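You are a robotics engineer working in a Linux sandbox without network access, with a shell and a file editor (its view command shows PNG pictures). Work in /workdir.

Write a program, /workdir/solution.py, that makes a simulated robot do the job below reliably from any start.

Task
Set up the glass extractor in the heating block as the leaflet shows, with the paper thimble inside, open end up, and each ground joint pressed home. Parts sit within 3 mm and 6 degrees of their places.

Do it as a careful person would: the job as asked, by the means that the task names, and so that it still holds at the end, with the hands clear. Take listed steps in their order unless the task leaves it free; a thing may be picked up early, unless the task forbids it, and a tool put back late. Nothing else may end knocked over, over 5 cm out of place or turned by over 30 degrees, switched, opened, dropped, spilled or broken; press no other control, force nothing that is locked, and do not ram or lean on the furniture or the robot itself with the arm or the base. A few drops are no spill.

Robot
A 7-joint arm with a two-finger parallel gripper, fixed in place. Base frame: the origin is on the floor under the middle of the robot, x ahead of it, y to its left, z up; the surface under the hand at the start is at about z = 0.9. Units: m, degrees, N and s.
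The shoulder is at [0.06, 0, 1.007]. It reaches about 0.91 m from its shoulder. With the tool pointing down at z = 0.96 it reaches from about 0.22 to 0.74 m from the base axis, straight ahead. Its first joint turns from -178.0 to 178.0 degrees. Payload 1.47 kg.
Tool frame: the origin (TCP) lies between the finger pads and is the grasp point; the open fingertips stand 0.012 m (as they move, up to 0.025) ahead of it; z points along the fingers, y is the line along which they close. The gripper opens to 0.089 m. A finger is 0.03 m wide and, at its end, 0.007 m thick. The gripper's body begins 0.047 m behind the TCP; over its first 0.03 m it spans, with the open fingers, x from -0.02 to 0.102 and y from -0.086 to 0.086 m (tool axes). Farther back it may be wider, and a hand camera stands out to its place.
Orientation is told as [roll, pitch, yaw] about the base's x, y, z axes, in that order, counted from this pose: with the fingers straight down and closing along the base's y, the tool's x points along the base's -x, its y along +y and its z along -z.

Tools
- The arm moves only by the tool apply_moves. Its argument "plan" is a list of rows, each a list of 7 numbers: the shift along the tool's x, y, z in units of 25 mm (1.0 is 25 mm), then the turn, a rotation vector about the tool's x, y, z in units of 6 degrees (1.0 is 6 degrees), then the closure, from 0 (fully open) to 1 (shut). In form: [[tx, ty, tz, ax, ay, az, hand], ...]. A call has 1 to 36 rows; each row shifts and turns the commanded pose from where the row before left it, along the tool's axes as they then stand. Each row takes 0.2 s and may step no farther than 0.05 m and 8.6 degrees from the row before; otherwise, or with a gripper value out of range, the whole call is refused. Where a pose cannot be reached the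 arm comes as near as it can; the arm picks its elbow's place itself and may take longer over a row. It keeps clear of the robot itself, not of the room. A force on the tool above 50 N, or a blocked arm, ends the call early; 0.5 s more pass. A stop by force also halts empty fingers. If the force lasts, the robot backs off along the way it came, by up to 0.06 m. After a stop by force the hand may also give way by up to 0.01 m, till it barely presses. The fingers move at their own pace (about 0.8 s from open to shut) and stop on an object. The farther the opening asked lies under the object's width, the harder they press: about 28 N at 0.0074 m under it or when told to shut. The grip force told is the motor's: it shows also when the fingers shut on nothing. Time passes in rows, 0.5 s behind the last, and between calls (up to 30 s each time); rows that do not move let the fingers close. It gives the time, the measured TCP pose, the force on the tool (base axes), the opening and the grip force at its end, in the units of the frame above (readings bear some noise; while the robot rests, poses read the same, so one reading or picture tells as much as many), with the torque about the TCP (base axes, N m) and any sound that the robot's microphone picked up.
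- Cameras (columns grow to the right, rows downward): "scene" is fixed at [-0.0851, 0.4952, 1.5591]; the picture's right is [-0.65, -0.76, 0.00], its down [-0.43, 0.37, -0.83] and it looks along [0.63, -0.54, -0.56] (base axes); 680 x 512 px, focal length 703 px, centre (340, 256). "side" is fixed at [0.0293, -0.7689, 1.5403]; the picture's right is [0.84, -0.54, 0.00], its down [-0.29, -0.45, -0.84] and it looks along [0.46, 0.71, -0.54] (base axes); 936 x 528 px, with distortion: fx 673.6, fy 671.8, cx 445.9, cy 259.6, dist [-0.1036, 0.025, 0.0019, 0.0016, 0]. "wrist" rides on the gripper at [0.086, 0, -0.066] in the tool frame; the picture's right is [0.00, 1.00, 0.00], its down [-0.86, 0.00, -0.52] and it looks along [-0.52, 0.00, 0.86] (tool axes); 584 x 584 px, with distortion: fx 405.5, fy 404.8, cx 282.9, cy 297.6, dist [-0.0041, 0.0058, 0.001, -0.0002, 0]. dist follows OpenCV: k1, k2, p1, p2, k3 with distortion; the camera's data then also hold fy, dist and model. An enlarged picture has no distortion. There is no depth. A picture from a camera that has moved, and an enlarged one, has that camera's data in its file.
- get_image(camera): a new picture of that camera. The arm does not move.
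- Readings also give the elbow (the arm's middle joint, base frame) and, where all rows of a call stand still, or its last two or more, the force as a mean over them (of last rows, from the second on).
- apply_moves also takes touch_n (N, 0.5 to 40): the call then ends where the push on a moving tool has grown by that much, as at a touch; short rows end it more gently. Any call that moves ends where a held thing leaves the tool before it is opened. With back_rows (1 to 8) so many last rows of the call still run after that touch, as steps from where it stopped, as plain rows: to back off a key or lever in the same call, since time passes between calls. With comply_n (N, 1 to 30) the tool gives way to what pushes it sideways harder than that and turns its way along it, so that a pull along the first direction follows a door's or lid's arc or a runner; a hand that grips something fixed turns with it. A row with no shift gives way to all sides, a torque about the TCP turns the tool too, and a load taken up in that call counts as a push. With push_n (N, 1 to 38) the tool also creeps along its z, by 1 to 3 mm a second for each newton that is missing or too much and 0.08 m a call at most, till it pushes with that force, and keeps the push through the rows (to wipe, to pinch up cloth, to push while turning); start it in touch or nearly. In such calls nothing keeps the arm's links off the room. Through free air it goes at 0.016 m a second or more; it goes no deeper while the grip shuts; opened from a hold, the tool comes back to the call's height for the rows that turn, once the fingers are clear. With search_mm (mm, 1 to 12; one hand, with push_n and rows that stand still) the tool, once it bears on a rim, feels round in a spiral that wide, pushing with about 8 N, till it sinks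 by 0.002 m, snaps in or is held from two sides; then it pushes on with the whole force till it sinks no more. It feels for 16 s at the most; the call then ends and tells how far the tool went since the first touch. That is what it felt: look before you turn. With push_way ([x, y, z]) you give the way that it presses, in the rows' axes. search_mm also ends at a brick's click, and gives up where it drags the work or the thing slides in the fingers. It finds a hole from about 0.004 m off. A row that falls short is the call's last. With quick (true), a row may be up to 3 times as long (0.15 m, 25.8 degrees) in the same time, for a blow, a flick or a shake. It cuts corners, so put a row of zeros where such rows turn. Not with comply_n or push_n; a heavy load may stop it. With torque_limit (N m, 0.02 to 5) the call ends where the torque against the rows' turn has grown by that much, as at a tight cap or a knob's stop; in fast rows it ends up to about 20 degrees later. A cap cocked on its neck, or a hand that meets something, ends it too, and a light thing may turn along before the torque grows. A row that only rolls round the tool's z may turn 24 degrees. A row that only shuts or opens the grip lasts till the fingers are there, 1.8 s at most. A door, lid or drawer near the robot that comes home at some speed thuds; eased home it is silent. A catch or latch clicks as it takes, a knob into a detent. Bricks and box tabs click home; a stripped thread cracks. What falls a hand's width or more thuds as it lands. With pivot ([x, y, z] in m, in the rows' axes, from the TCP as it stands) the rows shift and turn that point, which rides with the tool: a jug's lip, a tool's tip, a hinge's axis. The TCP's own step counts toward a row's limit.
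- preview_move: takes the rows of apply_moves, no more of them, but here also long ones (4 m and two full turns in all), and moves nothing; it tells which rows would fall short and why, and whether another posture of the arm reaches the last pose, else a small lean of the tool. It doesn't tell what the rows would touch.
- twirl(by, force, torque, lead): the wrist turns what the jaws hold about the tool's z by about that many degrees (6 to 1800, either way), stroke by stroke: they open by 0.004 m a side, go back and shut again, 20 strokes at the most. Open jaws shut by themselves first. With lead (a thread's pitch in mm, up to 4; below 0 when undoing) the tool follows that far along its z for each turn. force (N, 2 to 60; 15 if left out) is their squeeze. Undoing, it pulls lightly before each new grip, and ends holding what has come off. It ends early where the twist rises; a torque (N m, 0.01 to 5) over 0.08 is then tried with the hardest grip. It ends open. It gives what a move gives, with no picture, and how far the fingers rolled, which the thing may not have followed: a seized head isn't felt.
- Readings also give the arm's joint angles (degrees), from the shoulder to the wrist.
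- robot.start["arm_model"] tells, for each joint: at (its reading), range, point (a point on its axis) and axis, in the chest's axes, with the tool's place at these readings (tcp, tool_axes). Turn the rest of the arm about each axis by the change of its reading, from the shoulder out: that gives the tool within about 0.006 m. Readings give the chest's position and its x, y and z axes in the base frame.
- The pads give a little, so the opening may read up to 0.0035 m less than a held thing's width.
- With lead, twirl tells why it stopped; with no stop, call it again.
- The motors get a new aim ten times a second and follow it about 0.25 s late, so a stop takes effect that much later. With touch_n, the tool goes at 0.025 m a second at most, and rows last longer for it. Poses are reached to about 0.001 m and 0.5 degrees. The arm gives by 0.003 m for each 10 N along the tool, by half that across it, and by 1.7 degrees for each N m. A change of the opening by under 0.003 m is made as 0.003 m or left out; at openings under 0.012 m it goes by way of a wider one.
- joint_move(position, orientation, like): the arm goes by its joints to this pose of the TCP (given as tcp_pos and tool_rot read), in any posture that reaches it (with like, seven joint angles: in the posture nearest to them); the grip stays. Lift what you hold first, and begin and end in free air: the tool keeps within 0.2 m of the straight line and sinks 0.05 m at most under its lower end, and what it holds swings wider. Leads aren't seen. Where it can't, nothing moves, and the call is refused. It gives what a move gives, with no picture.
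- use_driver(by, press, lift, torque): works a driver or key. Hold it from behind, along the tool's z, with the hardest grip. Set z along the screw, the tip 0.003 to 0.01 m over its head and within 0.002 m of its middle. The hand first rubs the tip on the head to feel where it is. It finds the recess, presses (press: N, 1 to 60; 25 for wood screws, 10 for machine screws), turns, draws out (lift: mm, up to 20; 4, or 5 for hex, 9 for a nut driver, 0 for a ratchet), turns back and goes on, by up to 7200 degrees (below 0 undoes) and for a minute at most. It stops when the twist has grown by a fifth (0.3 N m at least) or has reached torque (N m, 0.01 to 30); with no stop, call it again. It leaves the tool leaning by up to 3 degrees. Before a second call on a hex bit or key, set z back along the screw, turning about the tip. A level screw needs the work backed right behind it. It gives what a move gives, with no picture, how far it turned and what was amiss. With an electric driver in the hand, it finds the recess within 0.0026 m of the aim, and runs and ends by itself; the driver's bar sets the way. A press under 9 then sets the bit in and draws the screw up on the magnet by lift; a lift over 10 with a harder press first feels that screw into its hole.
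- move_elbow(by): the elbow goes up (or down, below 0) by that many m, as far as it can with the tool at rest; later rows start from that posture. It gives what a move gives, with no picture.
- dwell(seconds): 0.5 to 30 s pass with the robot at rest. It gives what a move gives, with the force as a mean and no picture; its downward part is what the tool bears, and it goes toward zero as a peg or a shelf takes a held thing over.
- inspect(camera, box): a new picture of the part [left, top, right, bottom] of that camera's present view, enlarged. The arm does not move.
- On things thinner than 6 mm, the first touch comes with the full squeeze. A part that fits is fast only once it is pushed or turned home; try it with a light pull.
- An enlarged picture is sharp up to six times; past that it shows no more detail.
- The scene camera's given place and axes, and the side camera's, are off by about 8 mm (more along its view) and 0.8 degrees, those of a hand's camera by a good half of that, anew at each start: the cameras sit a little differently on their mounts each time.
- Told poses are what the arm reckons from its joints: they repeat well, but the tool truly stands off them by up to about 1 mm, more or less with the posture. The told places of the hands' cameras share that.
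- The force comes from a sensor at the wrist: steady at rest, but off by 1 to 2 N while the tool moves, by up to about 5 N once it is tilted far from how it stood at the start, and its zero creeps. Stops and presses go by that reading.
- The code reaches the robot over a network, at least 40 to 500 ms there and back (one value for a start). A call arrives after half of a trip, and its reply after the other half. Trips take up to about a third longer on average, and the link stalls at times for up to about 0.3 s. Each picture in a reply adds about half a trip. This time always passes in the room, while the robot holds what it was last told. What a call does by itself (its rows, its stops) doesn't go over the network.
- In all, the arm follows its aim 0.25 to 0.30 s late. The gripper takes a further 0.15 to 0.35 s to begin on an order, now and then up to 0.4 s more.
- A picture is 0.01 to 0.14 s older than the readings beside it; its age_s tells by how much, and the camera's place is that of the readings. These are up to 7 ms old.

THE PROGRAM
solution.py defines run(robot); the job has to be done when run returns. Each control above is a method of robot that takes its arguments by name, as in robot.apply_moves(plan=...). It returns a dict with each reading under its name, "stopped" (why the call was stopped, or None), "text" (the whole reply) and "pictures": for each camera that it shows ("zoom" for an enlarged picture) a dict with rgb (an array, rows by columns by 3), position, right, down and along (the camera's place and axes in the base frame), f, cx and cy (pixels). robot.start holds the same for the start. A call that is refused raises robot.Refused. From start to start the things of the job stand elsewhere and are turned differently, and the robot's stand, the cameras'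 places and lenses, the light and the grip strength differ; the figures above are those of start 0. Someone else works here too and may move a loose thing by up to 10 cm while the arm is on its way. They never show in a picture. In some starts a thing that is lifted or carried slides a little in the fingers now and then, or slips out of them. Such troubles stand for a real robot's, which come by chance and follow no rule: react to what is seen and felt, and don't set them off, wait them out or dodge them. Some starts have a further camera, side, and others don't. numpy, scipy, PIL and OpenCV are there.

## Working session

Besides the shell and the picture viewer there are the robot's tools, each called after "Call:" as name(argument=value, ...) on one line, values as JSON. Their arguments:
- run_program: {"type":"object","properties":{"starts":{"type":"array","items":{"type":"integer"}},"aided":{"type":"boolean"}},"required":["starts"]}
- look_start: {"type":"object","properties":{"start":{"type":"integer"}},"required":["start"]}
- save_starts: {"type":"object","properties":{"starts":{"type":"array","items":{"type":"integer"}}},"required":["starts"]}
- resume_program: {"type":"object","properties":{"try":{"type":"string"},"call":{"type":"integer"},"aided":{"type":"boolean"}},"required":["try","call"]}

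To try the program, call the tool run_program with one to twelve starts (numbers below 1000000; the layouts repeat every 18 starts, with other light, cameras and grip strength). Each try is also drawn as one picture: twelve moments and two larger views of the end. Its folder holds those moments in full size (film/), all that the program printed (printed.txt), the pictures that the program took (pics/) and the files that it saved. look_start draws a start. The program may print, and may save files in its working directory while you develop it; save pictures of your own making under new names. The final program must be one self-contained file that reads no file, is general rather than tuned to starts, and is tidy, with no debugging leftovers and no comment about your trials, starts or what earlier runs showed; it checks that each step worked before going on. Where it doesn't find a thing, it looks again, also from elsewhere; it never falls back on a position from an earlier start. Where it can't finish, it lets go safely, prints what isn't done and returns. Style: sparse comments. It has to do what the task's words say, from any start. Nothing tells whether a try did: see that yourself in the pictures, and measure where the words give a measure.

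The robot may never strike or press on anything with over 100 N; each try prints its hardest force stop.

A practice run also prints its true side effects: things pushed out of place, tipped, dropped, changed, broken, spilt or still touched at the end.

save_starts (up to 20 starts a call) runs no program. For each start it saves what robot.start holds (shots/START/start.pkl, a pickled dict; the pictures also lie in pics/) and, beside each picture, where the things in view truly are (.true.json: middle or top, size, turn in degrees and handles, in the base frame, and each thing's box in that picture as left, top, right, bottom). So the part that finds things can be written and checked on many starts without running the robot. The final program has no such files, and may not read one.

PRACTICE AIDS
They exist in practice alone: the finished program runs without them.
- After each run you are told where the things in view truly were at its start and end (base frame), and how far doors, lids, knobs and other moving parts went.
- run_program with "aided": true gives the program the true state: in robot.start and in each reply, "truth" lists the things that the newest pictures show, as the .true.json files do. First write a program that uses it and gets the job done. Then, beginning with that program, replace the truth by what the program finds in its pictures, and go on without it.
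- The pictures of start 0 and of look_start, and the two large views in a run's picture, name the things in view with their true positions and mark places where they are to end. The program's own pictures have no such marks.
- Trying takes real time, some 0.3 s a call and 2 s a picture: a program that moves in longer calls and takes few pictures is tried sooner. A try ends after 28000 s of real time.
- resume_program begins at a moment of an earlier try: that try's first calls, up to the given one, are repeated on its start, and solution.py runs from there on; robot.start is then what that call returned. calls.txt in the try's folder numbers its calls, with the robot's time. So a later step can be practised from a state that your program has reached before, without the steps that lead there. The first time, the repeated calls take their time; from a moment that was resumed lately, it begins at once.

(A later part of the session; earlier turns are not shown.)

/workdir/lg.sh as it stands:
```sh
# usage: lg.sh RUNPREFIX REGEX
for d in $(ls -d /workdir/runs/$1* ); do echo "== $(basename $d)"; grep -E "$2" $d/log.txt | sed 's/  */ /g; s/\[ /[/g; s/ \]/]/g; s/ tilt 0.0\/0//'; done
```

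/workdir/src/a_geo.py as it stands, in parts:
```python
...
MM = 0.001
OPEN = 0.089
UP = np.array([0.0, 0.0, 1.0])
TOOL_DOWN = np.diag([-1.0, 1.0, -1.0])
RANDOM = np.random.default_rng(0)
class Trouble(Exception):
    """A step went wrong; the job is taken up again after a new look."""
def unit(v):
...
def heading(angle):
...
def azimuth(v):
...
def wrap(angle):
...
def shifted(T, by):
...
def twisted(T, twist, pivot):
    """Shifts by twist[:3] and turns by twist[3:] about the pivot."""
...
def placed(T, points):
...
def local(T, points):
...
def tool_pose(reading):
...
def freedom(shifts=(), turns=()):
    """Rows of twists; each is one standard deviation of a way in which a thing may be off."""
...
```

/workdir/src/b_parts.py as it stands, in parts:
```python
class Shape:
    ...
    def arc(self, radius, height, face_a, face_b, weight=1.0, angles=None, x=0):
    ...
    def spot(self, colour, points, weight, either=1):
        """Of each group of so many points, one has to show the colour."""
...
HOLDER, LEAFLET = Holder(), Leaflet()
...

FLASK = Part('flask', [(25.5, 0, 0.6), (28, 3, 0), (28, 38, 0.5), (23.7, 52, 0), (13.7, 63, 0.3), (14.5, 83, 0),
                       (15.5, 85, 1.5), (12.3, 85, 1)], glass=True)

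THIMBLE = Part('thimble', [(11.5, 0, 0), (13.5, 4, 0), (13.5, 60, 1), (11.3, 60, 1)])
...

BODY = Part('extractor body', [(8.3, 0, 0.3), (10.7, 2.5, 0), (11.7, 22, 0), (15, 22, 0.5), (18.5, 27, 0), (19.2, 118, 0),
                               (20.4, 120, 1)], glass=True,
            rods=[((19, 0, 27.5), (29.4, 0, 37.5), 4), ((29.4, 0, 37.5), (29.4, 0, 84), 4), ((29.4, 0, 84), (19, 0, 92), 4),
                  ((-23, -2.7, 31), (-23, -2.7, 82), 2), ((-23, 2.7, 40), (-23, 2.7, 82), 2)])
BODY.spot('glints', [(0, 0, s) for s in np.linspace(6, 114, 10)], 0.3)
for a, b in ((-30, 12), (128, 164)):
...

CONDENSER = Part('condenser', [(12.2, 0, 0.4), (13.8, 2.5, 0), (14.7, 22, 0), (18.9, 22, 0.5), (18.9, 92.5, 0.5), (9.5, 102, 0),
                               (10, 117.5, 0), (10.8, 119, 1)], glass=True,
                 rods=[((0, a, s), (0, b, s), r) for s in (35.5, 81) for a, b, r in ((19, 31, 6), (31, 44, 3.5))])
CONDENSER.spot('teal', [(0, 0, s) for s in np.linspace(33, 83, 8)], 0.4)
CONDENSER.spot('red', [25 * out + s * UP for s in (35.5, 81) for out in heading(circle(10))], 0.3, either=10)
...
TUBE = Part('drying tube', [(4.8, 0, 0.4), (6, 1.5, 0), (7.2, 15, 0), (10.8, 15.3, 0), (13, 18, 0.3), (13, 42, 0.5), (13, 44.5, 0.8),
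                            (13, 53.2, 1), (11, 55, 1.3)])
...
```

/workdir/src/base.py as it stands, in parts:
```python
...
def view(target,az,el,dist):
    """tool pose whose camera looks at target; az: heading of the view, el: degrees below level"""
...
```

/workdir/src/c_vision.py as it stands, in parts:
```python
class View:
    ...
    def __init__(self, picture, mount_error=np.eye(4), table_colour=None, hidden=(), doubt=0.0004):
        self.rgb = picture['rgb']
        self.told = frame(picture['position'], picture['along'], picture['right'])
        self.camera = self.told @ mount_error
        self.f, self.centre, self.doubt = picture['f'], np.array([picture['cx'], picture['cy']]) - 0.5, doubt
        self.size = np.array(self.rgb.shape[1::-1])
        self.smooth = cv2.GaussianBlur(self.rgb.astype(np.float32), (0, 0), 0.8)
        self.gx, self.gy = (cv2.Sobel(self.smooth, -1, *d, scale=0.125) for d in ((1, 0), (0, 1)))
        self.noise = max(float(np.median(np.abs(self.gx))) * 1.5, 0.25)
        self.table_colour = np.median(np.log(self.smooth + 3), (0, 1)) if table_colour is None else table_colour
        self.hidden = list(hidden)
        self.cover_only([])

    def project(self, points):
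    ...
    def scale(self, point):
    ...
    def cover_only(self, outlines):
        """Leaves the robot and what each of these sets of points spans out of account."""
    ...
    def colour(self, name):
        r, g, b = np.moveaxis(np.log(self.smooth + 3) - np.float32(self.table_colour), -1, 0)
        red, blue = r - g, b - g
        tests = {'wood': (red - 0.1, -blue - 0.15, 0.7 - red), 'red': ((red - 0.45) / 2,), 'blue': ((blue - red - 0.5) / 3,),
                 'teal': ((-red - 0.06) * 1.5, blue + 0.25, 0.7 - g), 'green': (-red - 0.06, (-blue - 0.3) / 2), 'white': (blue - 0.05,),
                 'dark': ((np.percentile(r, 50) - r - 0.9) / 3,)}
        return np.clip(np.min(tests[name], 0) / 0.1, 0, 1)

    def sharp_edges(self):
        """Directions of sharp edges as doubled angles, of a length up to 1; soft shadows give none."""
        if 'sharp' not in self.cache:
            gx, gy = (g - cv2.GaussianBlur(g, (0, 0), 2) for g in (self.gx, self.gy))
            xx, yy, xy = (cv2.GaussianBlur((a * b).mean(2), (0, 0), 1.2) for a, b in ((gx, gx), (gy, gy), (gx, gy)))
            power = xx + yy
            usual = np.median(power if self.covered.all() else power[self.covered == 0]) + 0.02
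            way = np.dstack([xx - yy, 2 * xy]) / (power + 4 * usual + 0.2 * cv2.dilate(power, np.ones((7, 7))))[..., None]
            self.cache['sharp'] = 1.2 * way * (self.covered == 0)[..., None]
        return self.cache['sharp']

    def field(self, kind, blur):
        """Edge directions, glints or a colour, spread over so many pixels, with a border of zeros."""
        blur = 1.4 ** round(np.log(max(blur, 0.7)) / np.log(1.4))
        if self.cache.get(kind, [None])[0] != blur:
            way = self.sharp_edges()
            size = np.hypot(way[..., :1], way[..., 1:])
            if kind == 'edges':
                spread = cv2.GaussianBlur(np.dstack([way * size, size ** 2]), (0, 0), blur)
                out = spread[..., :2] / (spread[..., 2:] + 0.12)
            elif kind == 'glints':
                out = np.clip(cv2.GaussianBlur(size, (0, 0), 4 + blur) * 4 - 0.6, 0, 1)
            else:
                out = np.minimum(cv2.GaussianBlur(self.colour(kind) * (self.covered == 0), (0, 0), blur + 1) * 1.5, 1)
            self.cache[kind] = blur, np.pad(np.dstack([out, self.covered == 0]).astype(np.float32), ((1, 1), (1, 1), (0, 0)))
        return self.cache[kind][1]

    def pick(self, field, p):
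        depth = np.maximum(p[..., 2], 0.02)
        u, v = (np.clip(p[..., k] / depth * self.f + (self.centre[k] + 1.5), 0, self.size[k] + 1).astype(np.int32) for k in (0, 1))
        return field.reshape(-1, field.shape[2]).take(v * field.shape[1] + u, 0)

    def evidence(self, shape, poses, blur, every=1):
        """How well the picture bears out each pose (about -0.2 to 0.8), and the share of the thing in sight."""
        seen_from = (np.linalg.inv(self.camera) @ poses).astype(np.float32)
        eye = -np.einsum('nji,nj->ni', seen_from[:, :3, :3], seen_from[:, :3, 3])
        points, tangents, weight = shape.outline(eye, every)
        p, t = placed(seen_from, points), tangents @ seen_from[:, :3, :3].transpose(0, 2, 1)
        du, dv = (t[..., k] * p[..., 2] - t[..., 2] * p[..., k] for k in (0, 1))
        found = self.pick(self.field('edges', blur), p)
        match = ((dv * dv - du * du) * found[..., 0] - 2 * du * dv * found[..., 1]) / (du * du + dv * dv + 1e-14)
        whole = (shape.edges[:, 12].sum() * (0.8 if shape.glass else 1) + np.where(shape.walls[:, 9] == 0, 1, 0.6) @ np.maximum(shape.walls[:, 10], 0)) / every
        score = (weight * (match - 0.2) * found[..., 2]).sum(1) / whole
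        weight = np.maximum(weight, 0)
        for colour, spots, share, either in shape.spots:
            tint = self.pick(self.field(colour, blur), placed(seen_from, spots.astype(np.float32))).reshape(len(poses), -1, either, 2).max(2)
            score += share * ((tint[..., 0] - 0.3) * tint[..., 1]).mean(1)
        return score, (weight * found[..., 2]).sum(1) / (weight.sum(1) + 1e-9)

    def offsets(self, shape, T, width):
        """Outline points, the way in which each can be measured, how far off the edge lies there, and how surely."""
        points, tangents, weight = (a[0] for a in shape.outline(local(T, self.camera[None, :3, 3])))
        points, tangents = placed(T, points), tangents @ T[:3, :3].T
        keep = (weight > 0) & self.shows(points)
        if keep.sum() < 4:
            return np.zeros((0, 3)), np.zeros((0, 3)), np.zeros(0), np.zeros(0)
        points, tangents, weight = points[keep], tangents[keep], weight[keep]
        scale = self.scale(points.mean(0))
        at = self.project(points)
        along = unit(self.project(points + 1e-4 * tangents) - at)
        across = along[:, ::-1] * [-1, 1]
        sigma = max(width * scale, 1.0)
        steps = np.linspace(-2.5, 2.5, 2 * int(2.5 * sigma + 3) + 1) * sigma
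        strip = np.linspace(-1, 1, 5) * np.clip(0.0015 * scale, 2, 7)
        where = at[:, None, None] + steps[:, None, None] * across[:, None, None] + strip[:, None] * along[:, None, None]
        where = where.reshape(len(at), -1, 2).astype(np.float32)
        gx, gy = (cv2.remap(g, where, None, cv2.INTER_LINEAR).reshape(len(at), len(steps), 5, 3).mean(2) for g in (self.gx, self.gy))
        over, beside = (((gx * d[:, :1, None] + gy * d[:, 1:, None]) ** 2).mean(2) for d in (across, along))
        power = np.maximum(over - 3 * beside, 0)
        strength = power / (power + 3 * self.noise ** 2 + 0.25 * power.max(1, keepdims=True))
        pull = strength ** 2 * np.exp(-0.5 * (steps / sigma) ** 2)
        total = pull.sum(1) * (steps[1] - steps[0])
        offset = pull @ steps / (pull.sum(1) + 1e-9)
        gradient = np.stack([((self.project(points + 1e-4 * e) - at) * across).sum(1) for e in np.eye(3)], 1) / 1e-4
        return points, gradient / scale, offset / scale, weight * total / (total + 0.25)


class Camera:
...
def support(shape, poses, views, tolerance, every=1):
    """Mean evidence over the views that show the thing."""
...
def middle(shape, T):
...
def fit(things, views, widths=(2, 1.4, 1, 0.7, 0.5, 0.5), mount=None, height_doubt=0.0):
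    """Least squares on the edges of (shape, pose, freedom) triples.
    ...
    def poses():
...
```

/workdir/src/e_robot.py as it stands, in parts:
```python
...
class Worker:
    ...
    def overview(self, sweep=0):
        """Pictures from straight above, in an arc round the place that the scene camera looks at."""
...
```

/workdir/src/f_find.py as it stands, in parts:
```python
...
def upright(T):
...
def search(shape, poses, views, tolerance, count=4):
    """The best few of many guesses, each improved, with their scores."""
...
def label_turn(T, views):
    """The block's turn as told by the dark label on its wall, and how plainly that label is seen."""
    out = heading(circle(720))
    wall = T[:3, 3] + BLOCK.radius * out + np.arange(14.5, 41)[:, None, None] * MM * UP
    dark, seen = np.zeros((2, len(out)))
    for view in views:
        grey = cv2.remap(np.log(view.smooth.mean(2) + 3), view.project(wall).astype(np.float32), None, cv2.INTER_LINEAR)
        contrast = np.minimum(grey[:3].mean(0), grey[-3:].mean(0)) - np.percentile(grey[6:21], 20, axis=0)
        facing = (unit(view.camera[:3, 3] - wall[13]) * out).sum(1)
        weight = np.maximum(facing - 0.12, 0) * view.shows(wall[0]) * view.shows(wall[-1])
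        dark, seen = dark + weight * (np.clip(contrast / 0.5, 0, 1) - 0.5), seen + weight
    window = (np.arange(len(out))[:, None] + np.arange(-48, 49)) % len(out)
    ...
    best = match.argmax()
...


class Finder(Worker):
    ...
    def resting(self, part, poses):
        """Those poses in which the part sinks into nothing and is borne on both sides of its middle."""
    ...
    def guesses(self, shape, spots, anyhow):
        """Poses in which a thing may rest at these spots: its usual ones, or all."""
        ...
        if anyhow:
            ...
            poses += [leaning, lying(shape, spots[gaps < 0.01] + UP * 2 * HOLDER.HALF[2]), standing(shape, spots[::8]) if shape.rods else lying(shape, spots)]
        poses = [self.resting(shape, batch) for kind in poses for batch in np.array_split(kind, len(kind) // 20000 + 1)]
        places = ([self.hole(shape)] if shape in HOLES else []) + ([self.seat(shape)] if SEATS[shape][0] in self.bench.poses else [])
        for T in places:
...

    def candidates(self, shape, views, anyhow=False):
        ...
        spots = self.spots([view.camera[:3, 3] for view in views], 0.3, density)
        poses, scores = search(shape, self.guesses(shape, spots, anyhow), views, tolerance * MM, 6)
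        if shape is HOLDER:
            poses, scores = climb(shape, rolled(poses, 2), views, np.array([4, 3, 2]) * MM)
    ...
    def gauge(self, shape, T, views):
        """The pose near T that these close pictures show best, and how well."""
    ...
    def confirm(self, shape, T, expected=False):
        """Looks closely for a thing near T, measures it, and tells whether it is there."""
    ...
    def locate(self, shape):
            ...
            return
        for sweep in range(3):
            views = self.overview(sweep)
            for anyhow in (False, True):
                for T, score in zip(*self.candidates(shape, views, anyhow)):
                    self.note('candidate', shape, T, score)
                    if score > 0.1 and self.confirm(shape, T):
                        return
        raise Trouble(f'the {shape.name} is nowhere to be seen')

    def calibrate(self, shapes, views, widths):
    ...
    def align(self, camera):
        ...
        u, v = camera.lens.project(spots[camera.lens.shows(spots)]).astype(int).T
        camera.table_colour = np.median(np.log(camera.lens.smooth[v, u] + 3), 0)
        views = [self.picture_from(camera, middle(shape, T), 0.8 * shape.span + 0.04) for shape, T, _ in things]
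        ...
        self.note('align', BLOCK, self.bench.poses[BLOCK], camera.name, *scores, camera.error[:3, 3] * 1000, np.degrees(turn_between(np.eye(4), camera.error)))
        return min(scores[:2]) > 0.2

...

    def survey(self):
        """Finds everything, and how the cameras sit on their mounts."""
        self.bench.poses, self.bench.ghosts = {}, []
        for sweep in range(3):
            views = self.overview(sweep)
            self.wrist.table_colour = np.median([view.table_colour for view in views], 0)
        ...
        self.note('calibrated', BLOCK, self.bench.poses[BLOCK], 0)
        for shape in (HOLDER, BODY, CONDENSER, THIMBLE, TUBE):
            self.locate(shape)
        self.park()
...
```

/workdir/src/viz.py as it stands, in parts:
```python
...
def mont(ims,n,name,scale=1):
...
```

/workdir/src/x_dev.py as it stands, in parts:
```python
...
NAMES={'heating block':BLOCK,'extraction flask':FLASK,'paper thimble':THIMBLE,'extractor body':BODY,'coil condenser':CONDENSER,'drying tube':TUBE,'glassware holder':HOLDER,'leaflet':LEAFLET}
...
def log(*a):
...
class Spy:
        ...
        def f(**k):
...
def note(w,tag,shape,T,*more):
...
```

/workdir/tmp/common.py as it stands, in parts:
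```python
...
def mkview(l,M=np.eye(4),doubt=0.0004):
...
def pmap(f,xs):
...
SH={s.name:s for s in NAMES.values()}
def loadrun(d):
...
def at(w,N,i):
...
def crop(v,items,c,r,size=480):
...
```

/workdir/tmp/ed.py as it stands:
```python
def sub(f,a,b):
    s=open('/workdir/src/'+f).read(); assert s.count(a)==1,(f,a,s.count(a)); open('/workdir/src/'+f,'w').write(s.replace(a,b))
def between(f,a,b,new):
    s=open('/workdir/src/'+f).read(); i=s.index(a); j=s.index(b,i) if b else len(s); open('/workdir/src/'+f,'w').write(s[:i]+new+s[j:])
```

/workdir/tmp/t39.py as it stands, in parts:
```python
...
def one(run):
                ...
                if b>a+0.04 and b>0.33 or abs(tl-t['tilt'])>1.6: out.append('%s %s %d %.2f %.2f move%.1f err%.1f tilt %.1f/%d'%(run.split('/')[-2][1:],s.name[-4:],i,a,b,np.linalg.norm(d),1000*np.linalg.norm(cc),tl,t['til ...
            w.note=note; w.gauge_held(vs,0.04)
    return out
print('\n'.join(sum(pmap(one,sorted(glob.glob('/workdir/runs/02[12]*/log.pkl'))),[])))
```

Call:
run_program(starts=[11,12,13,14,15,16,17,6], aided=true)

```text
start 11: the simulator could not run this start; take another

start 12: the simulator could not run this start; take another

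start 13: the program ran to its end; ended at 548 s after 315 calls; force stops 0; side effects: none; picture: runs/023_start13/film.png
truly, at the start (base frame, m): heating block middle [0.472, 0.169, 0.923], turned 10.0 degrees; extraction flask middle [0.574, 0.31, 0.942], turned 86.0 degrees; paper thimble middle [0.491, 0.298, 0.93], turned 27.0 degrees; extractor body middle [0.572, -0.28, 0.918], turned 61.0 degrees; coil condenser middle [0.541, 0.015, 0.915], turned -143.0 degrees; drying tube middle [0.553, -0.195, 0.948], turned -69.0 degrees; glassware holder middle [0.524, -0.12, 0.918], turned -69.0 degrees
truly, at the end (base frame, m): heating block middle [0.472, 0.169, 0.923], turned 10.0 degrees; extraction flask middle [0.472, 0.169, 0.956], turned 72.0 degrees; paper thimble middle [0.473, 0.169, 1.041], turned 14.0 degrees; extractor body middle [0.476, 0.169, 1.037], turned 10.0 degrees; coil condenser middle [0.47, 0.181, 1.135], turned 10.0 degrees; drying tube middle [0.472, 0.169, 1.207], turned -24.0 degrees
truly, parts that move: jet pump knob turns from 0 (shut) to 180 (open) degrees: 0 at the start, 0 to 0 on the way, 0 at the end
The extractor is set up.

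start 14: the program ran to its end; ended at 866 s after 517 calls; force stops 0; side effects: none; picture: runs/023_start14/film.png
truly, at the start (base frame, m): heating block middle [0.447, 0.195, 0.923], turned -146.0 degrees; extraction flask middle [0.634, 0.401, 0.942], turned 114.0 degrees; paper thimble middle [0.572, 0.032, 0.93], turned -74.0 degrees; extractor body middle [0.385, -0.16, 0.918], turned 4.0 degrees; coil condenser middle [0.374, -0.04, 0.92], turned 17.0 degrees; drying tube middle [0.455, -0.162, 0.948], turned -89.0 degrees; glassware holder middle [0.454, -0.082, 0.918], turned -89.0 degrees
truly, at the end (base frame, m): heating block middle [0.447, 0.195, 0.923], turned -146.0 degrees; extraction flask middle [0.446, 0.194, 0.956], turned 99.0 degrees; paper thimble middle [0.446, 0.194, 1.041], turned -52.0 degrees; extractor body middle [0.443, 0.192, 1.037], turned -147.0 degrees; coil condenser middle [0.453, 0.184, 1.135], turned -146.0 degrees; drying tube middle [0.446, 0.194, 1.207], turned -44.0 degrees
Setback: the extractor body does not go into its place.
Setback: the extractor body slipped out of the fingers.
The extractor is set up.

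start 15: the simulator could not run this start; take another

start 16: the simulator could not run this start; take another

start 17: the program ran to its end; ended at 792 s after 395 calls; force stops 0; side effects: none; picture: runs/023_start17/film.png
truly, at the start (base frame, m): heating block middle [0.646, 0.152, 0.923], turned -145.0 degrees; extraction flask middle [0.459, -0.092, 0.942], turned -151.0 degrees; paper thimble middle [0.606, 0.28, 0.93], turned 29.0 degrees; extractor body middle [0.512, 0.255, 0.918], turned 66.0 degrees; coil condenser middle [0.693, 0.027, 0.916], turned -49.0 degrees; drying tube middle [0.587, -0.208, 0.948], turned -95.0 degrees
truly, at the end (base frame, m): heating block middle [0.646, 0.152, 0.923], turned -145.0 degrees; extraction flask middle [0.646, 0.153, 0.956], turned -134.0 degrees; paper thimble middle [0.645, 0.153, 1.041], turned 28.0 degrees; extractor body middle [0.642, 0.151, 1.037], turned -145.0 degrees; coil condenser middle [0.653, 0.143, 1.135], turned -146.0 degrees; drying tube middle [0.646, 0.153, 1.207], turned -66.0 degrees
The extractor is set up.

start 6: the simulator could not run this start; take another
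```

```bash
cd /workdir; for s in 11 12 15 16 6; do d=runs/023_start$s; echo "== $s: $(ls $d | tr '\n' ' ') pics $(ls $d/pics | wc -l)"; stat -c '%y %n' $d/solution.py $d/log.txt $d/printed.txt | cut -c12-19,36-; ls -l --time-style=full-iso $d/pics | tail -1 | cut -c25-; tail -2 $d/log.txt | cut -c1-200; cat $d/printed.txt | tail -5; done; for s in 13 14 17; do stat -c '%y %n' runs/023_start$s/{solution.py,log.txt} | cut -c12-19,36-; tail -1 runs/023_start$s/log.txt; done; dmesg 2>/dev/null | tail -5; free -m; ps aux --sort=-rss | head -5 | cut -c1-200
```

```text
== 11: log.txt pics printed.txt solution.py  pics 38
17:48:20 runs/023_start11/solution.py
17:49:11 runs/023_start11/log.txt
17:48:21 runs/023_start11/printed.txt
 346665 1970-01-01 00:00:00.000000000 +0000 024_zoom.png
0 t17 p16 survey block e[ 2.3 -5.7  0. ] dyaw 87.5 tilt 0.0/0 0.67
1 t17 p16 survey holder e[-1.9 -3.1  0. ] dyaw 0.1 tilt 0.0/0 1.05
== 12: log.txt pics printed.txt solution.py  pics 38
17:48:49 runs/023_start12/solution.py
17:49:27 runs/023_start12/log.txt
17:48:49 runs/023_start12/printed.txt
 429107 1970-01-01 00:00:00.000000000 +0000 023_zoom.png
0 t13 p16 survey block e[-4.   5.6  0. ] dyaw -46.4 tilt 0.0/0 0.60
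== 15: log.txt pics printed.txt solution.py  pics 38
17:48:22 runs/023_start15/solution.py
17:49:10 runs/023_start15/log.txt
17:48:22 runs/023_start15/printed.txt
 467304 1970-01-01 00:00:00.000000000 +0000 023_zoom.png
0 t13 p16 survey block e[0.7 1.7 0. ] dyaw -61.0 tilt 0.0/0 0.61
1 t13 p16 survey holder e[-0.6  1.9  0. ] dyaw -0.4 tilt 0.0/0 0.99
== 16: log.txt pics printed.txt solution.py  pics 38
17:48:21 runs/023_start16/solution.py
17:49:13 runs/023_start16/log.txt
17:48:22 runs/023_start16/printed.txt
 445608 1970-01-01 00:00:00.000000000 +0000 024_zoom.png
0 t17 p16 survey block e[-1.   3.4  0. ] dyaw 29.8 tilt 0.0/0 0.67
1 t17 p16 survey holder e[0.5 4.5 0. ] dyaw 0.5 tilt 0.0/0 1.09
== 6: log.txt pics printed.txt solution.py  pics 38
17:48:55 runs/023_start6/solution.py
17:48:56 runs/023_start6/log.txt
17:48:55 runs/023_start6/printed.txt
 447845 1970-01-01 00:00:00.000000000 +0000 023_zoom.png
17:48:55 runs/023_start13/solution.py
18:12:36 runs/023_start13/log.txt
peak MB 690 cpu 165
17:48:51 runs/023_start14/solution.py
18:20:08 runs/023_start14/log.txt
peak MB 674 cpu 188
17:48:22 runs/023_start17/solution.py
18:17:17 runs/023_start17/log.txt
peak MB 680 cpu 173
               total        used        free      shared  buff/cache   available
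Mem:            3984         359        3453          13         393        3625
Swap:              0           0           0
USER       PID %CPU %MEM    VSZ   RSS TTY      STAT START   TIME COMMAND
root         1  0.7  0.3  65452 13464 ?        S<Ll 13:53   1:55 /process_api --firecracker-init --addr 0.0.0.0:2024 --max-ws-buffer-size 32768 --block-local-connections --log-vsock-port 5002 --contro
agent    18341  0.0  0.1   7112  4228 ?        R    18:21   0:00 ps aux --sort=-rss
agent    18343  0.0  0.0   7696  3340 ?        S    18:21   0:00 cut -c1-200
```

```bash
cd /workdir && bash lg.sh 023_start14 '^(2[2-8]) |#1[01]' | cut -c1-200; cat > tmp/t34.py <<'E'
exec(open('tmp/common.py').read())
ims=[]
w,L,N=loadrun('023_start14')
for i in (25,26):
    s,T,n,M=at(w,N,i); print(L[n-1][3].get('extractor body'))
    for l in L[n-2:n]: ims.append(crop(mkview(l,M),[(s,T)],middle(s,T),0.085,500))
mont(ims,4,'tmp/a.png',1)
E
python3 tmp/t34.py
```

```text
== 023_start14
22 t164 p45 confirm body e[-0. -0.5 0.] dyaw -0.1 tilt 89.5/89 0.49
23 t164 p45 move body a60^ s129 w41 c5.0 to [0.453 0.003 0.914]
24 t175 p46 hover body e[-0. -0.5 0.] dyaw -0.1 tilt 89.5/89 0.72
 #109 z 0.9334 F [0.0, 0.3, 0.5] M [-0.11, 0.02, 0.01] w 0.0398 28.00
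25 t183 p48 held body e[2.8 2. -0.6] dyaw -2.3 tilt 89.3/90 0.52 0.65 [0.5 -1.8 -0.1] [4.6 0.4 -2.4] [0.4 -2. 0.]
26 t193 p50 held body e[-0.3 -5.7 -2.4] dyaw 1.2 tilt 0.2/7 0.38 0.46 [0.1 -0.9 -0.3] [5.2 -4.9 0.6] [-0.4 -0. 0.]
27 t198 p50 lower body 18.89 [0. 0. 0.]
28 t200 p52 held body e[-4.1 -3.8 -1.7] dyaw 0.8 tilt 2.6/7 0.39 0.47 [0.1 -0.6 -0.2] [6.1 -4.6 1.] [-1. -2.4 0.]
{'name': 'extractor body', 'centre': [0.385, -0.16, 0.968], 'size': [0.061, 0.041, 0.12], 'yaw': 4.0, 'tilt': 90, 'foot_top_z': [0.94, 0.997]}
{'name': 'extractor body', 'centre': [0.449, 0.008, 1.021], 'size': [0.061, 0.041, 0.12], 'yaw': -170.0, 'tilt': 7, 'foot_top_z': [0.959, 1.083]}
```

View /workdir/tmp/a.png

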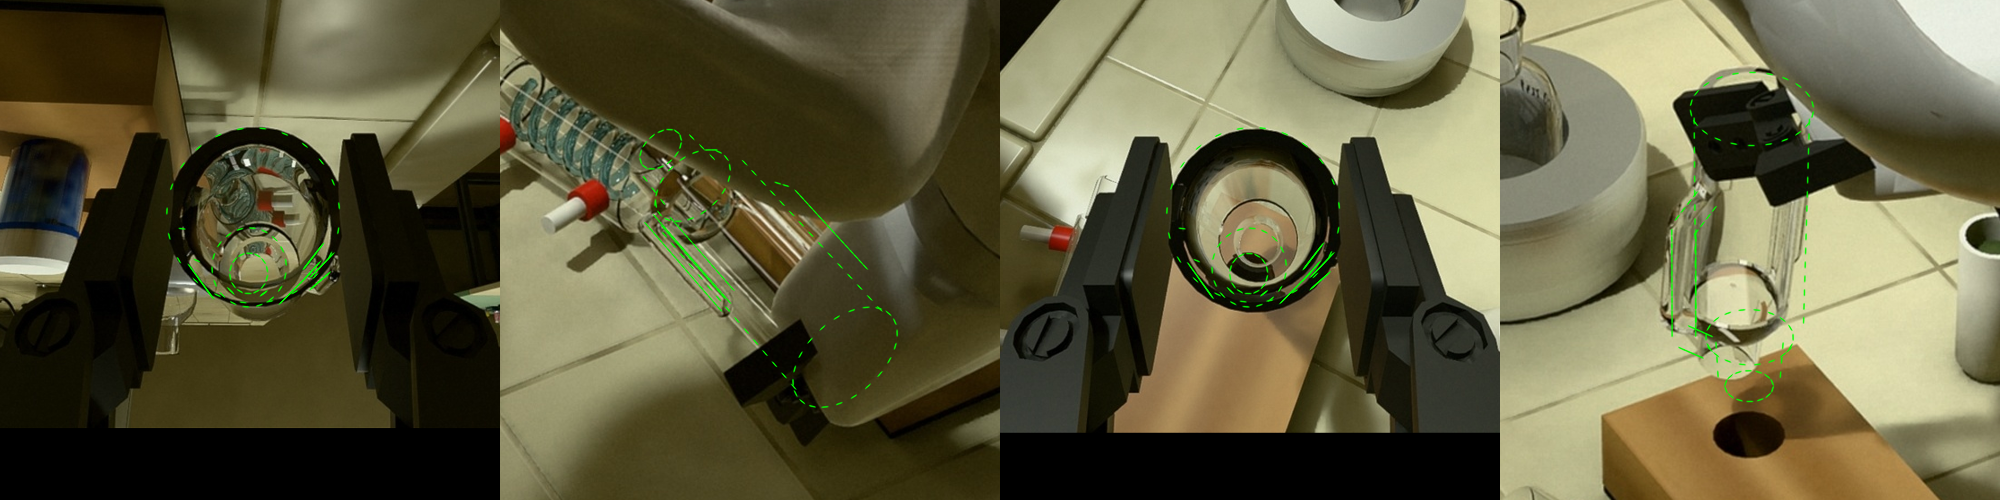

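```bash
cd /workdir && cat > tmp/t31.py <<'E'
exec(open('tmp/common.py').read())
import glob
part=SH[sys.argv[1]]; tn=[k for k,v in NAMES.items() if v is part][0]
rs=np.arange(4,part.radius/MM+3,0.4); ss=np.arange(-3,part.length/MM+4,0.5)
def one(run):
    acc=np.zeros((2,len(ss),len(rs))); cnt=acc*0+1e-9; nv=0
    w,L,N=loadrun(os.path.dirname(run))
    for i,x in enumerate(N):
        if x[0] in('confirm','held') and x[1]==part.name:
            s,T,n,M=at(w,N,i); t=L[n-1][3].get(tn)
            c=placed(T,np.array([{BODY:[0.004,0,0.06],CONDENSER:[0,0.0125,0.0595]}.get(s,s.middle[0])]))[0]
            if not t or np.linalg.norm(c-t['centre'])>0.0018 or abs(np.degrees(np.arccos(T[2,2]))-t['tilt'])>1.1: continue
            for l in L[n-(1+len(w.robot.start['pictures'])-1 if x[0]=='held' else 2):n]:
                v=mkview(l,M); f=fit([(s,T,freedom(np.eye(3)*0.3*MM))],[v],(0.7,0.5)); v=f.views[0]; T2=f.poses[0]
                e=azimuth(local(T2,v.camera[:3,3]))
                for k in (0,1):
                    a=e+np.radians(np.linspace(-70,70,11))+k*np.pi
                    P=rs[None,:,None,None]*MM*heading(a)+ss[:,None,None,None]*MM*UP; P=P@T2[:3,:3].T+T2[:3,3]
                    tt=np.cross(UP,heading(a))@T2[:3,:3].T; p=v.project(P); d=unit(v.project(P+1e-4*tt)-p)
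                    q=v.pick(v.field('edges',0.8),local(v.camera,P))
                    m=((d[...,1]**2-d[...,0]**2)*q[...,0]-2*d[...,0]*d[...,1]*q[...,1])
                    acc[k]+=(m*q[...,2]).sum(-1); cnt[k]+=q[...,2].sum(-1)
                nv+=1
    return acc,cnt,nv
R_=pmap(one,sorted(glob.glob('/workdir/runs/02[23]*/log.pkl')))
a=sum(r[0] for r in R_)/sum(r[1] for r in R_); print(sum(r[2] for r in R_))
from scipy.ndimage import maximum_filter
m=a.mean(0); pk=np.argwhere((m==maximum_filter(m,5))&(m>0.24))
print(' | '.join('r%.1f s%.1f %.2f/%.2f'%(rs[j],ss[i],*a[:,i,j]) for i,j in pk))
cv2.imwrite('tmp/r_%s.png'%sys.argv[1][-4:],cv2.resize(np.clip(m[::-1]*450,0,255).astype(np.uint8),None,fx=3,fy=3))
E
python3 tmp/t31.py 'extractor body'; python3 tmp/t31.py 'condenser';  python3 tmp/t31.py 'flask'; python3 -c "
import cv2,numpy as np
ims=[cv2.imread('tmp/r_%s.png'%n) for n in('body','nser','lask')]; h=max(i.shape[0] for i in ims)
cv2.imwrite('tmp/a.png',np.hstack([np.pad(i,((h-i.shape[0],0),(0,20),(0,0)),constant_values=128) for i in ims]))"
```

```text
145
r8.8 s-0.5 0.40/0.48 | r16.4 s23.5 0.49/0.32 | r10.4 s28.5 0.26/0.36 | r12.8 s29.5 0.27/0.39 | r15.6 s31.5 0.34/0.40 | r9.6 s36.0 0.09/0.43 | r20.4 s120.0 0.72/0.48 | r16.8 s120.5 0.62/0.51
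142
r11.6 s-0.5 0.39/0.45 | r15.6 s22.0 0.55/0.27 | r11.6 s34.0 0.45/0.20 | r8.4 s37.0 0.47/0.25 | r12.0 s41.0 0.50/0.19 | r7.6 s43.5 0.47/0.26 | r8.0 s47.0 0.47/0.25 | r8.0 s49.0 0.45/0.26 | r11.2 s49.0 0.49/0.19 | r7.2 s52.5 0.43/0.25 | r7.6 s57.5 0.46/0.25 | r10.4 s58.5 0.47/0.21 | r9.2 s59.0 0.46/0.23 | r10.4 s66.5 0.47/0.25 | r7.2 s67.0 0.40/0.28 | r10.0 s69.5 0.45/0.28 | r6.8 s71.5 0.37/0.34 | r9.6 s74.0 0.46/0.36 | r10.0 s79.5 0.46/0.36 | r18.8 s92.5 0.65/0.33 | r8.8 s101.5 0.53/0.37 | r10.8 s119.0 0.64/0.53 | r8.8 s119.5 0.59/0.54
71
r26.8 s1.5 0.50/0.47 | r24.4 s6.5 0.23/0.51 | r28.8 s30.5 0.38/0.17 | r30.8 s34.5 0.33/0.32 | r26.8 s47.0 0.28/0.58 | r12.4 s60.5 0.63/0.53 | r10.4 s64.0 -0.09/0.60 | r14.4 s65.5 0.59/0.29 | r7.6 s69.5 0.30/0.49 | r6.8 s72.0 0.36/0.42 | r10.0 s74.0 0.41/0.27 | r8.8 s76.0 0.43/0.28 | r19.2 s77.0 0.14/0.55 | r13.2 s85.0 0.75/0.79 | r15.6 s85.0 0.75/0.79
```

View /workdir/tmp/a.png

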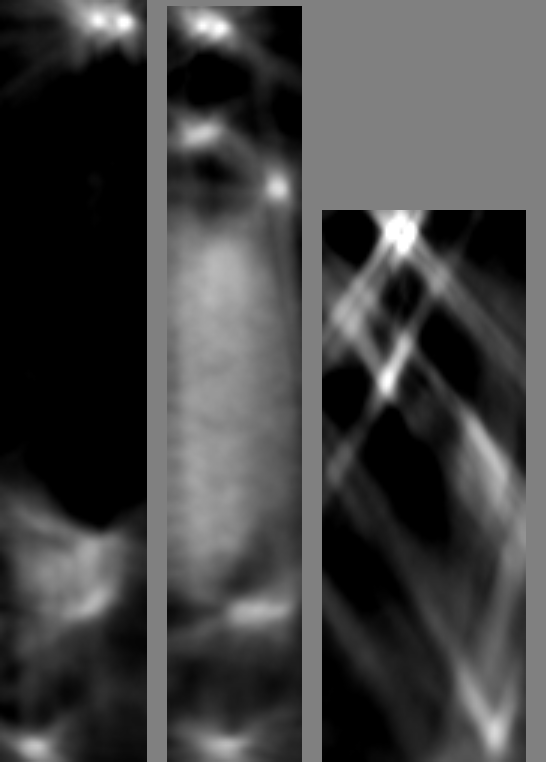

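```bash
cd /workdir && cp -r src tmp/src_before && python3 - <<'E'
exec(open('/workdir/tmp/ed.py').read())
sub('c_vision.py','''        self.smooth = cv2.GaussianBlur(self.rgb.astype(np.float32), (0, 0), 0.8)
        self.gx, self.gy = (cv2.Sobel(self.smooth, -1, *d, scale=0.125) for d in ((1, 0), (0, 1)))
        self.noise = max(float(np.median(np.abs(self.gx))) * 1.5, 0.25)
        self.table_colour = np.median(np.log(self.smooth + 3), (0, 1)) if table_colour is None else table_colour
        self.hidden = list(hidden)
        self.cover_only([])
''','''        self.packed = cv2.GaussianBlur(self.rgb.astype(np.uint16) * 256, (0, 0), 0.8)
        self.noise = max(float(np.median(np.abs(self.gradients()[0][::2, ::2]))) * 1.5, 0.25)
        self.table_colour = np.median(self.logarithm()[::2, ::2], (0, 1)) if table_colour is None else table_colour
        self.hidden = list(hidden)
        self.cover_only([])

    def logarithm(self):
        return np.log(self.packed / np.float32(256) + 3)

    def gradients(self):
        return [cv2.Sobel(self.packed, cv2.CV_32F, *way, scale=1 / 2048) for way in ((1, 0), (0, 1))]

    def sample(self, pixels):
        return cv2.remap(self.packed, pixels.astype(np.float32), None, cv2.INTER_LINEAR,
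                         borderMode=cv2.BORDER_REPLICATE) / np.float32(256)
''')
sub('c_vision.py','np.moveaxis(np.log(self.smooth + 3) - np.float32(self.table_colour), -1, 0)','np.moveaxis(self.logarithm() - np.float32(self.table_colour), -1, 0)')
sub('c_vision.py','np.percentile(r, 50)','np.median(r[::4, ::4])')
sub('c_vision.py','for g in (self.gx, self.gy))\n            xx','for g in self.gradients())\n            xx')
sub('c_vision.py','''            self.cache['sharp'] = 1.2 * way * (self.covered == 0)[..., None]
        return self.cache['sharp']
''','''            self.cache['sharp'] = np.rint(120 * way * (self.covered == 0)[..., None]).astype(np.int8)
        return self.cache['sharp'] * PERCENT
''')
between('c_vision.py','    def field(','    def evidence(','''    def field(self, kind, blur):
        """Edge directions, glints or a colour, spread over so many pixels: in per cent, with a border of zeros."""
        blur = 1.4 ** round(np.log(max(blur, 0.7)) / np.log(1.4))
        if self.cache.get(kind, [None])[0] != blur:
            if kind in ('edges', 'glints'):
                way = self.sharp_edges()
                size = np.hypot(way[..., :1], way[..., 1:])
            if kind == 'edges':
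                spread = cv2.GaussianBlur(np.dstack([way * size, size ** 2]), (0, 0), blur)
                out = spread[..., :2] / (spread[..., 2:] + 0.12)
            elif kind == 'glints':
                out = np.clip(cv2.GaussianBlur(size, (0, 0), 4 + blur) * 4 - 0.6, 0, 1)
            else:
                out = np.minimum(cv2.GaussianBlur(self.colour(kind) * (self.covered == 0), (0, 0), blur + 1) * 1.5, 1)
            out = np.rint(100 * np.dstack([out, self.covered == 0])).astype(np.int8)
            self.cache[kind] = blur, np.pad(out, ((1, 1), (1, 1), (0, 0)))
        return self.cache[kind][1]

    def pick(self, field, p):
        depth = np.maximum(p[..., 2], 0.02)
        u, v = (np.clip(p[..., k] / depth * self.f + (self.centre[k] + 1.5), 0, self.size[k] + 1).astype(np.int32) for k in (0, 1))
        return field.reshape(-1, field.shape[2]).take(v * field.shape[1] + u, 0) * PERCENT

''')
sub('c_vision.py','''        where = where.reshape(len(at), -1, 2).astype(np.float32)
        gx, gy = (cv2.remap(g, where, None, cv2.INTER_LINEAR).reshape(len(at), len(steps), 5, 3).mean(2) for g in (self.gx, self.gy))
        over, beside = (((gx * d[:, :1, None] + gy * d[:, 1:, None]) ** 2).mean(2) for d in (across, along))
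''','''        where = where.reshape(len(at), -1, 2)
        slopes = [(self.sample(where + d[:, None]) - self.sample(where - d[:, None])) / 2 for d in (across, along)]
        over, beside = ((slope.reshape(len(at), len(steps), 5, 3).mean(2) ** 2).mean(2) for slope in slopes)
''')
sub('a_geo.py','OPEN = 0.089\n','PERCENT = np.float32(0.01)\nOPEN = 0.089\n')
sub('f_find.py','grey = cv2.remap(np.log(view.smooth.mean(2) + 3), view.project(wall).astype(np.float32), None, cv2.INTER_LINEAR)','grey = np.log(view.sample(view.project(wall)).mean(2) + 3)')
sub('f_find.py','np.median(np.log(camera.lens.smooth[v, u] + 3), 0)','np.median(camera.lens.logarithm()[v, u], 0)')
sub('f_find.py','return min(scores[:2]) > 0.2','return np.median(scores) > 0.3')
sub('f_find.py','''    def survey(self):
        """Finds everything, and how the cameras sit on their mounts."""
''','''    def first_look(self):
        """Finds everything roughly, and how the hand camera sits on its mount."""
''')
sub('f_find.py','''        for shape in (HOLDER, BODY, CONDENSER, THIMBLE, TUBE):
''','''
    def survey(self):
        self.first_look()
        for shape in (HOLDER, BODY, CONDENSER, THIMBLE, TUBE):
''')
sub('f_find.py','''        for sweep in range(3):
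            views = self.overview(sweep)
            for anyhow in (False, True):
                for T, score in zip(*self.candidates(shape, views, anyhow)):
                    self.note('candidate', shape, T, score)
                    if score > 0.1 and self.confirm(shape, T):
                        return
        raise Trouble(f'the {shape.name} is nowhere to be seen')
''','''        if not any(self.hunt(shape, self.overview(sweep)) for sweep in range(3)):
            raise Trouble(f'the {shape.name} is nowhere to be seen')

    def hunt(self, shape, views):
        for anyhow in (False, True):
            for T, score in zip(*self.candidates(shape, views, anyhow)):
                self.note('candidate', shape, T, score)
                if score > 0.1 and self.confirm(shape, T):
                    return True
        return False
''')
E
python3 tmp/t40.py
cat > tmp/t41.py <<'E'
# re-gauge logged confirm / held notes; prints score and error statistics per part
exec(open('tmp/common.py').read())
import glob
def cen(s,T): return placed(T,np.array([{BODY:[0.004,0,0.06],CONDENSER:[0,0.0125,0.0595]}.get(s,s.middle[0])]))[0]
def one(run):
    w,L,N=loadrun(os.path.dirname(run)); out=[]; last=0
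    for i,x in enumerate(N):
        if x[0]=='confirm' and x[1] in sys.argv[1:]:
            s,T,n,M=at(w,N,i); t=L[n-1][3][[k for k,v in NAMES.items() if v is s][0]]
            k=min(4 if upright(T) and s.rods else 2,n-N[i-1][3]); real=np.linalg.norm(cen(s,T)-t['centre'])<0.015
            T2,sc=w.gauge(s,T,[mkview(l,M) for l in L[n-k:n]])
            out.append((s.name,'false' if not real else 'up' if t['tilt']<5 else 'lie',sc,1000*np.linalg.norm((cen(s,T2)-t['centre'])[:2]),abs(np.degrees(wrap(azimuth(T2[:3,0])-np.radians(t['yaw']))))))
    return out
A=sum(pmap(one,sorted(glob.glob('/workdir/runs/02[23]*/log.pkl'))),[])
for key in sorted({a[:2] for a in A}):
    v=np.array([a[2:] for a in A if a[:2]==key]); print(key,len(v),'score',np.percentile(v[:,0],[0,50,100]),'err',np.percentile(v[:,1],[50,90,100]),'yaw',np.percentile(v[:,2],[50,90,100]))
E
python3 tmp/t41.py 'extractor body' condenser flask
```

```text
import 80 80 cpu 0.3
(584, 584, 3) (584, 584, 3)
load 120 113 cpu 0.4
views 155 148 cpu 0.5
heating block 0.595 226 207 cpu 3.8
holder 0.693 250 236 cpu 10.7
leaflet 1.019 250 244 cpu 18.2
cal 250 218 cpu 19.3
[ 1.18 -6.08  3.86]
drying tube 0.503 250 221 cpu 23.0
condenser 0.887 258 258 cpu 29.6
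flask 0.484 258 258 cpu 32.3
thimble 0.582 258 240 cpu 35.3
extractor body 0.517 365 253 cpu 46.4
anyhow 450 269 cpu 63.4
('condenser', 'lie') 21 score [0.65 0.82 0.93] err [0.71 1.43 2.24] yaw [  1.22   6.12 177.68]
('condenser', 'up') 23 score [0.62 0.79 0.91] err [0.62 0.81 1.48] yaw [0.31 0.54 0.96]
('extractor body', 'lie') 23 score [0.41 0.56 0.62] err [0.76 1.03 1.61] yaw [0.3  0.7  3.29]
('extractor body', 'up') 18 score [0.49 0.6  0.77] err [0.89 1.49 1.64] yaw [0.56 1.04 1.2 ]
('flask', 'false') 3 score [-0.01  0.02  0.1 ] err [65.22 69.14 70.12] yaw [52.86 86.1  94.41]
('flask', 'up') 22 score [0.4  0.45 0.47] err [0.76 1.06 1.25] yaw [114.62 162.09 165.89]
```

```bash
cd /workdir && python3 - <<'E'
exec(open('/workdir/tmp/ed.py').read())
sub('f_find.py','''        poses, scores = search(shape, self.guesses(shape, spots, anyhow), views, tolerance * MM, 6)
''','''        batches = (self.guesses(shape, batch, anyhow) for batch in np.array_split(spots, len(spots) // 20000 + 1))
        poses = np.vstack([batch[np.argsort(-support(shape, batch, views, tolerance * MM, 3))[:1500]] for batch in batches])
        poses, scores = search(shape, poses, views, tolerance * MM, 6)
''')
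sub('f_find.py','''        poses = [self.resting(shape, batch) for kind in poses for batch in np.array_split(kind, len(kind) // 20000 + 1)]
''','''        poses = [self.resting(shape, kind) for kind in poses]
''')
sub('b_parts.py','''[(25.5, 0, 0.6), (28, 3, 0), (28, 38, 0.5), (23.7, 52, 0), (13.7, 63, 0.3), (14.5, 83, 0),
                       (15.5, 85, 1.5), (12.3, 85, 1)], glass=True)
''','''[(25.5, 0, 0), (26.8, 1.5, 0.6), (28, 3, 0), (28, 38, 0.3), (23.7, 52, 0), (13.7, 63, 0), (14.5, 83, 0),
                       (15.5, 85, 1.5)], glass=True)
FLASK.arc(13, 85, (0, 1), (-1, 0), 1.2)
FLASK.arc(12.4, 60.5, (0, 1), (-1, 0), 0.6)
''')
sub('b_parts.py','''[(8.3, 0, 0.3), (10.7, 2.5, 0), (11.7, 22, 0), (15, 22, 0.5), (18.5, 27, 0), (19.2, 118, 0),
                               (20.4, 120, 1)]''','''[(8.8, 0, 0.6), (10.7, 2.5, 0), (11.7, 22, 0), (15, 22, 0), (16.4, 23.5, 0.6), (18.5, 27, 0),
                               (19.2, 118, 0), (20.4, 120, 1)]''')
sub('b_parts.py',"BODY.spot('glints'","BODY.arc(16.8, 120, (0, 1), (-1, 0), 0.8)\nBODY.arc(16, 31.8, (0, 1), (1, 0), 0.4)\nBODY.spot('glints'")
sub('b_parts.py','''[(12.2, 0, 0.4), (13.8, 2.5, 0), (14.7, 22, 0), (18.9, 22, 0.5), (18.9, 92.5, 0.5), (9.5, 102, 0),''','''[(11.8, 0, 0.6), (13.8, 2.5, 0), (14.7, 22, 0), (18.9, 22, 0.4), (18.9, 92.5, 0.7), (9.2, 101.7, 0.5),''')
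sub('b_parts.py',"CONDENSER.spot('teal'","CONDENSER.arc(8.8, 119, (0, 1), (-1, 0), 0.7)\nCONDENSER.spot('teal'")
E
python3 tmp/t41.py 'extractor body' condenser flask; python3 tmp/t40.py | tail -7; sed -i 's/runs\/02\[12\]/runs\/02[23]/' tmp/t39.py; python3 tmp/t39.py | grep -v tube | sed -i 's/w.gauge_held(vs,0.04)/w.gauge_held(vs,True)/' tmp/t39.py
```

```text
('condenser', 'lie') 21 score [0.61 0.8  0.9 ] err [0.73 1.45 1.99] yaw [  1.05   5.83 179.34]
('condenser', 'up') 23 score [0.68 0.83 0.97] err [0.59 0.81 1.5 ] yaw [0.3  0.58 0.69]
('extractor body', 'lie') 23 score [0.3  0.45 0.54] err [0.69 1.15 1.48] yaw [0.33 1.32 3.47]
('extractor body', 'up') 18 score [0.49 0.6  0.74] err [0.88 1.47 1.63] yaw [0.38 0.82 1.32]
('flask', 'false') 3 score [0.04 0.05 0.13] err [64.91 69.18 70.24] yaw [56.55 83.62 90.39]
('flask', 'up') 22 score [0.44 0.5  0.53] err [0.73 1.06 1.24] yaw [ 66.67 151.16 174.78]
[ 1.34 -6.08  3.86]
drying tube 0.503 246 226 cpu 26.0
condenser 0.815 254 233 cpu 33.3
flask 0.508 254 223 cpu 36.0
thimble 0.580 254 230 cpu 38.7
extractor body 0.439 254 228 cpu 47.9
anyhow 254 230 cpu 61.5
```

```bash
cd /workdir && python3 tmp/t39.py | grep -v tube | cut -c4- | sed 's/start//'
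```

```text
10 nser 57 0.73 0.78 move1.1 err0.6 tilt 1.0/1
7 nser 43 0.32 0.71 move26.4 err4.0 tilt 13.6/10
8 body 34 0.42 0.58 move8.9 err0.9 tilt 5.4/5
8 nser 53 -0.12 0.58 move66.6 err7.9 tilt 32.6/27
8 nser 54 0.49 0.61 move6.1 err1.3 tilt 4.3/5
8 nser 56 0.52 0.59 move3.9 err1.3 tilt 2.0/5
8 nser 63 0.50 0.63 move3.3 err2.0 tilt 1.6/5
9 body 27 0.57 0.69 move7.0 err1.7 tilt 3.9/4
9 nser 47 0.67 0.71 move2.0 err1.9 tilt 0.8/0
14 body 25 0.31 0.40 move9.5 err7.4 tilt 86.9/90
14 body 26 0.35 0.44 move10.8 err7.4 tilt 3.4/7
14 body 28 0.33 0.44 move12.7 err2.8 tilt 3.7/7
14 body 29 0.38 0.43 move4.8 err5.8 tilt 1.6/7
14 body 30 0.37 0.41 move3.9 err9.6 tilt 0.4/6
14 body 37 0.36 0.42 move5.4 err6.8 tilt 0.6/6
14 body 49 0.36 0.51 move13.3 err10.3 tilt 83.9/79
14 nser 84 0.49 0.76 move8.1 err8.8 tilt 86.3/90
14 nser 85 0.68 0.83 move5.6 err13.2 tilt 89.6/93
14 nser 86 0.95 0.98 move1.7 err13.1 tilt 90.2/94
14 nser 92 0.64 0.72 move5.9 err1.9 tilt 2.8/1
14 nser 97 0.66 0.72 move4.5 err3.0 tilt 2.0/0
17 body 27 0.47 0.52 move4.3 err1.6 tilt 87.9/89
17 nser 53 0.38 0.46 move3.0 err2.5 tilt 0.7/1
17 nser 58 0.44 0.51 move0.9 err0.4 tilt 0.4/1
```

```bash
cd /workdir && cat > tmp/t42.py <<'E'
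exec(open('tmp/common.py').read())
w,L,N=loadrun('023_start14'); ims=[]
H=N[24][2]
for i in (25,26,37):
    s,T,n,M=at(w,N,i); t=L[n-1][3].get('extractor body'); vs=[mkview(l,M) for l in L[n-2:n]]; tool=tool_pose(L[n-1][1])
    ways=freedom(np.eye(3)*MM,np.eye(3)*0.02)
    G=twisted(T,RANDOM.normal(size=(40000,6))*[0,0,0,.09,.09,.09],middle(s,T)); c=placed(G,np.array([[0.004,0,0.06]]))[:,0]
    G=shifted(G,np.array(t['centre'])-c+RANDOM.normal(size=c.shape)*0.0007); G=G[abs(np.degrees(np.arccos(G[:,2,2]))-t['tilt'])<1]
    sc=support(s,G,vs,0.7*MM); B=G[sc.argmax()]; f=fit([(s,B,ways*0.5)],vs,(0.7,0.5,0.5)); B=f.poses[0]
    print(i,'true score',sc.max(),f.scores,[v.evidence(s,B[None],0.5*MM*v.scale(B[:3,3]))[0] for v in f.views],'est',[v.evidence(s,T[None],0.5*MM*v.scale(B[:3,3]))[0] for v in f.views])
    for P in (B,T): h=np.linalg.inv(tool)@P; print('  top in tool',placed(h,np.array([[0,0,.12]]))[0]*1000,'axis',h[:3,2])
    if i!=37:
        for v in f.views: ims.append(crop(v,[(s,B)],middle(s,B),0.085,500))
mont(ims,4,'tmp/a.png',1)
E
python3 tmp/t42.py
```

```text
25 true score 0.5770065256031328 [np.float64(0.5846005470327417)] [array([0.54]), array([0.24])] est [array([0.55]), array([0.24])]
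  top in tool [-2.98  0.38 17.58] axis [ 0.87  0.02 -0.49]
  top in tool [-4.01 -0.36 18.77] axis [ 0.86  0.03 -0.5 ]
26 true score 0.3890933780892736 [np.float64(0.37832069326244094)] [array([0.39]), array([0.2])] est [array([0.41]), array([0.09])]
  top in tool [-1.87 -4.46 19.16] axis [ 0.83 -0.06 -0.55]
  top in tool [-4.21 -0.36 19.07] axis [ 0.86  0.03 -0.51]
37 true score 0.4145865432481526 [np.float64(0.4051817028511425)] [array([0.31]), array([0.3])] est [array([0.47]), array([0.13])]
  top in tool [-4.03 -0.46 16.57] axis [ 0.8  0.  -0.6]
  top in tool [-8.08 -1.34 24.43] axis [ 0.84  0.07 -0.54]
```

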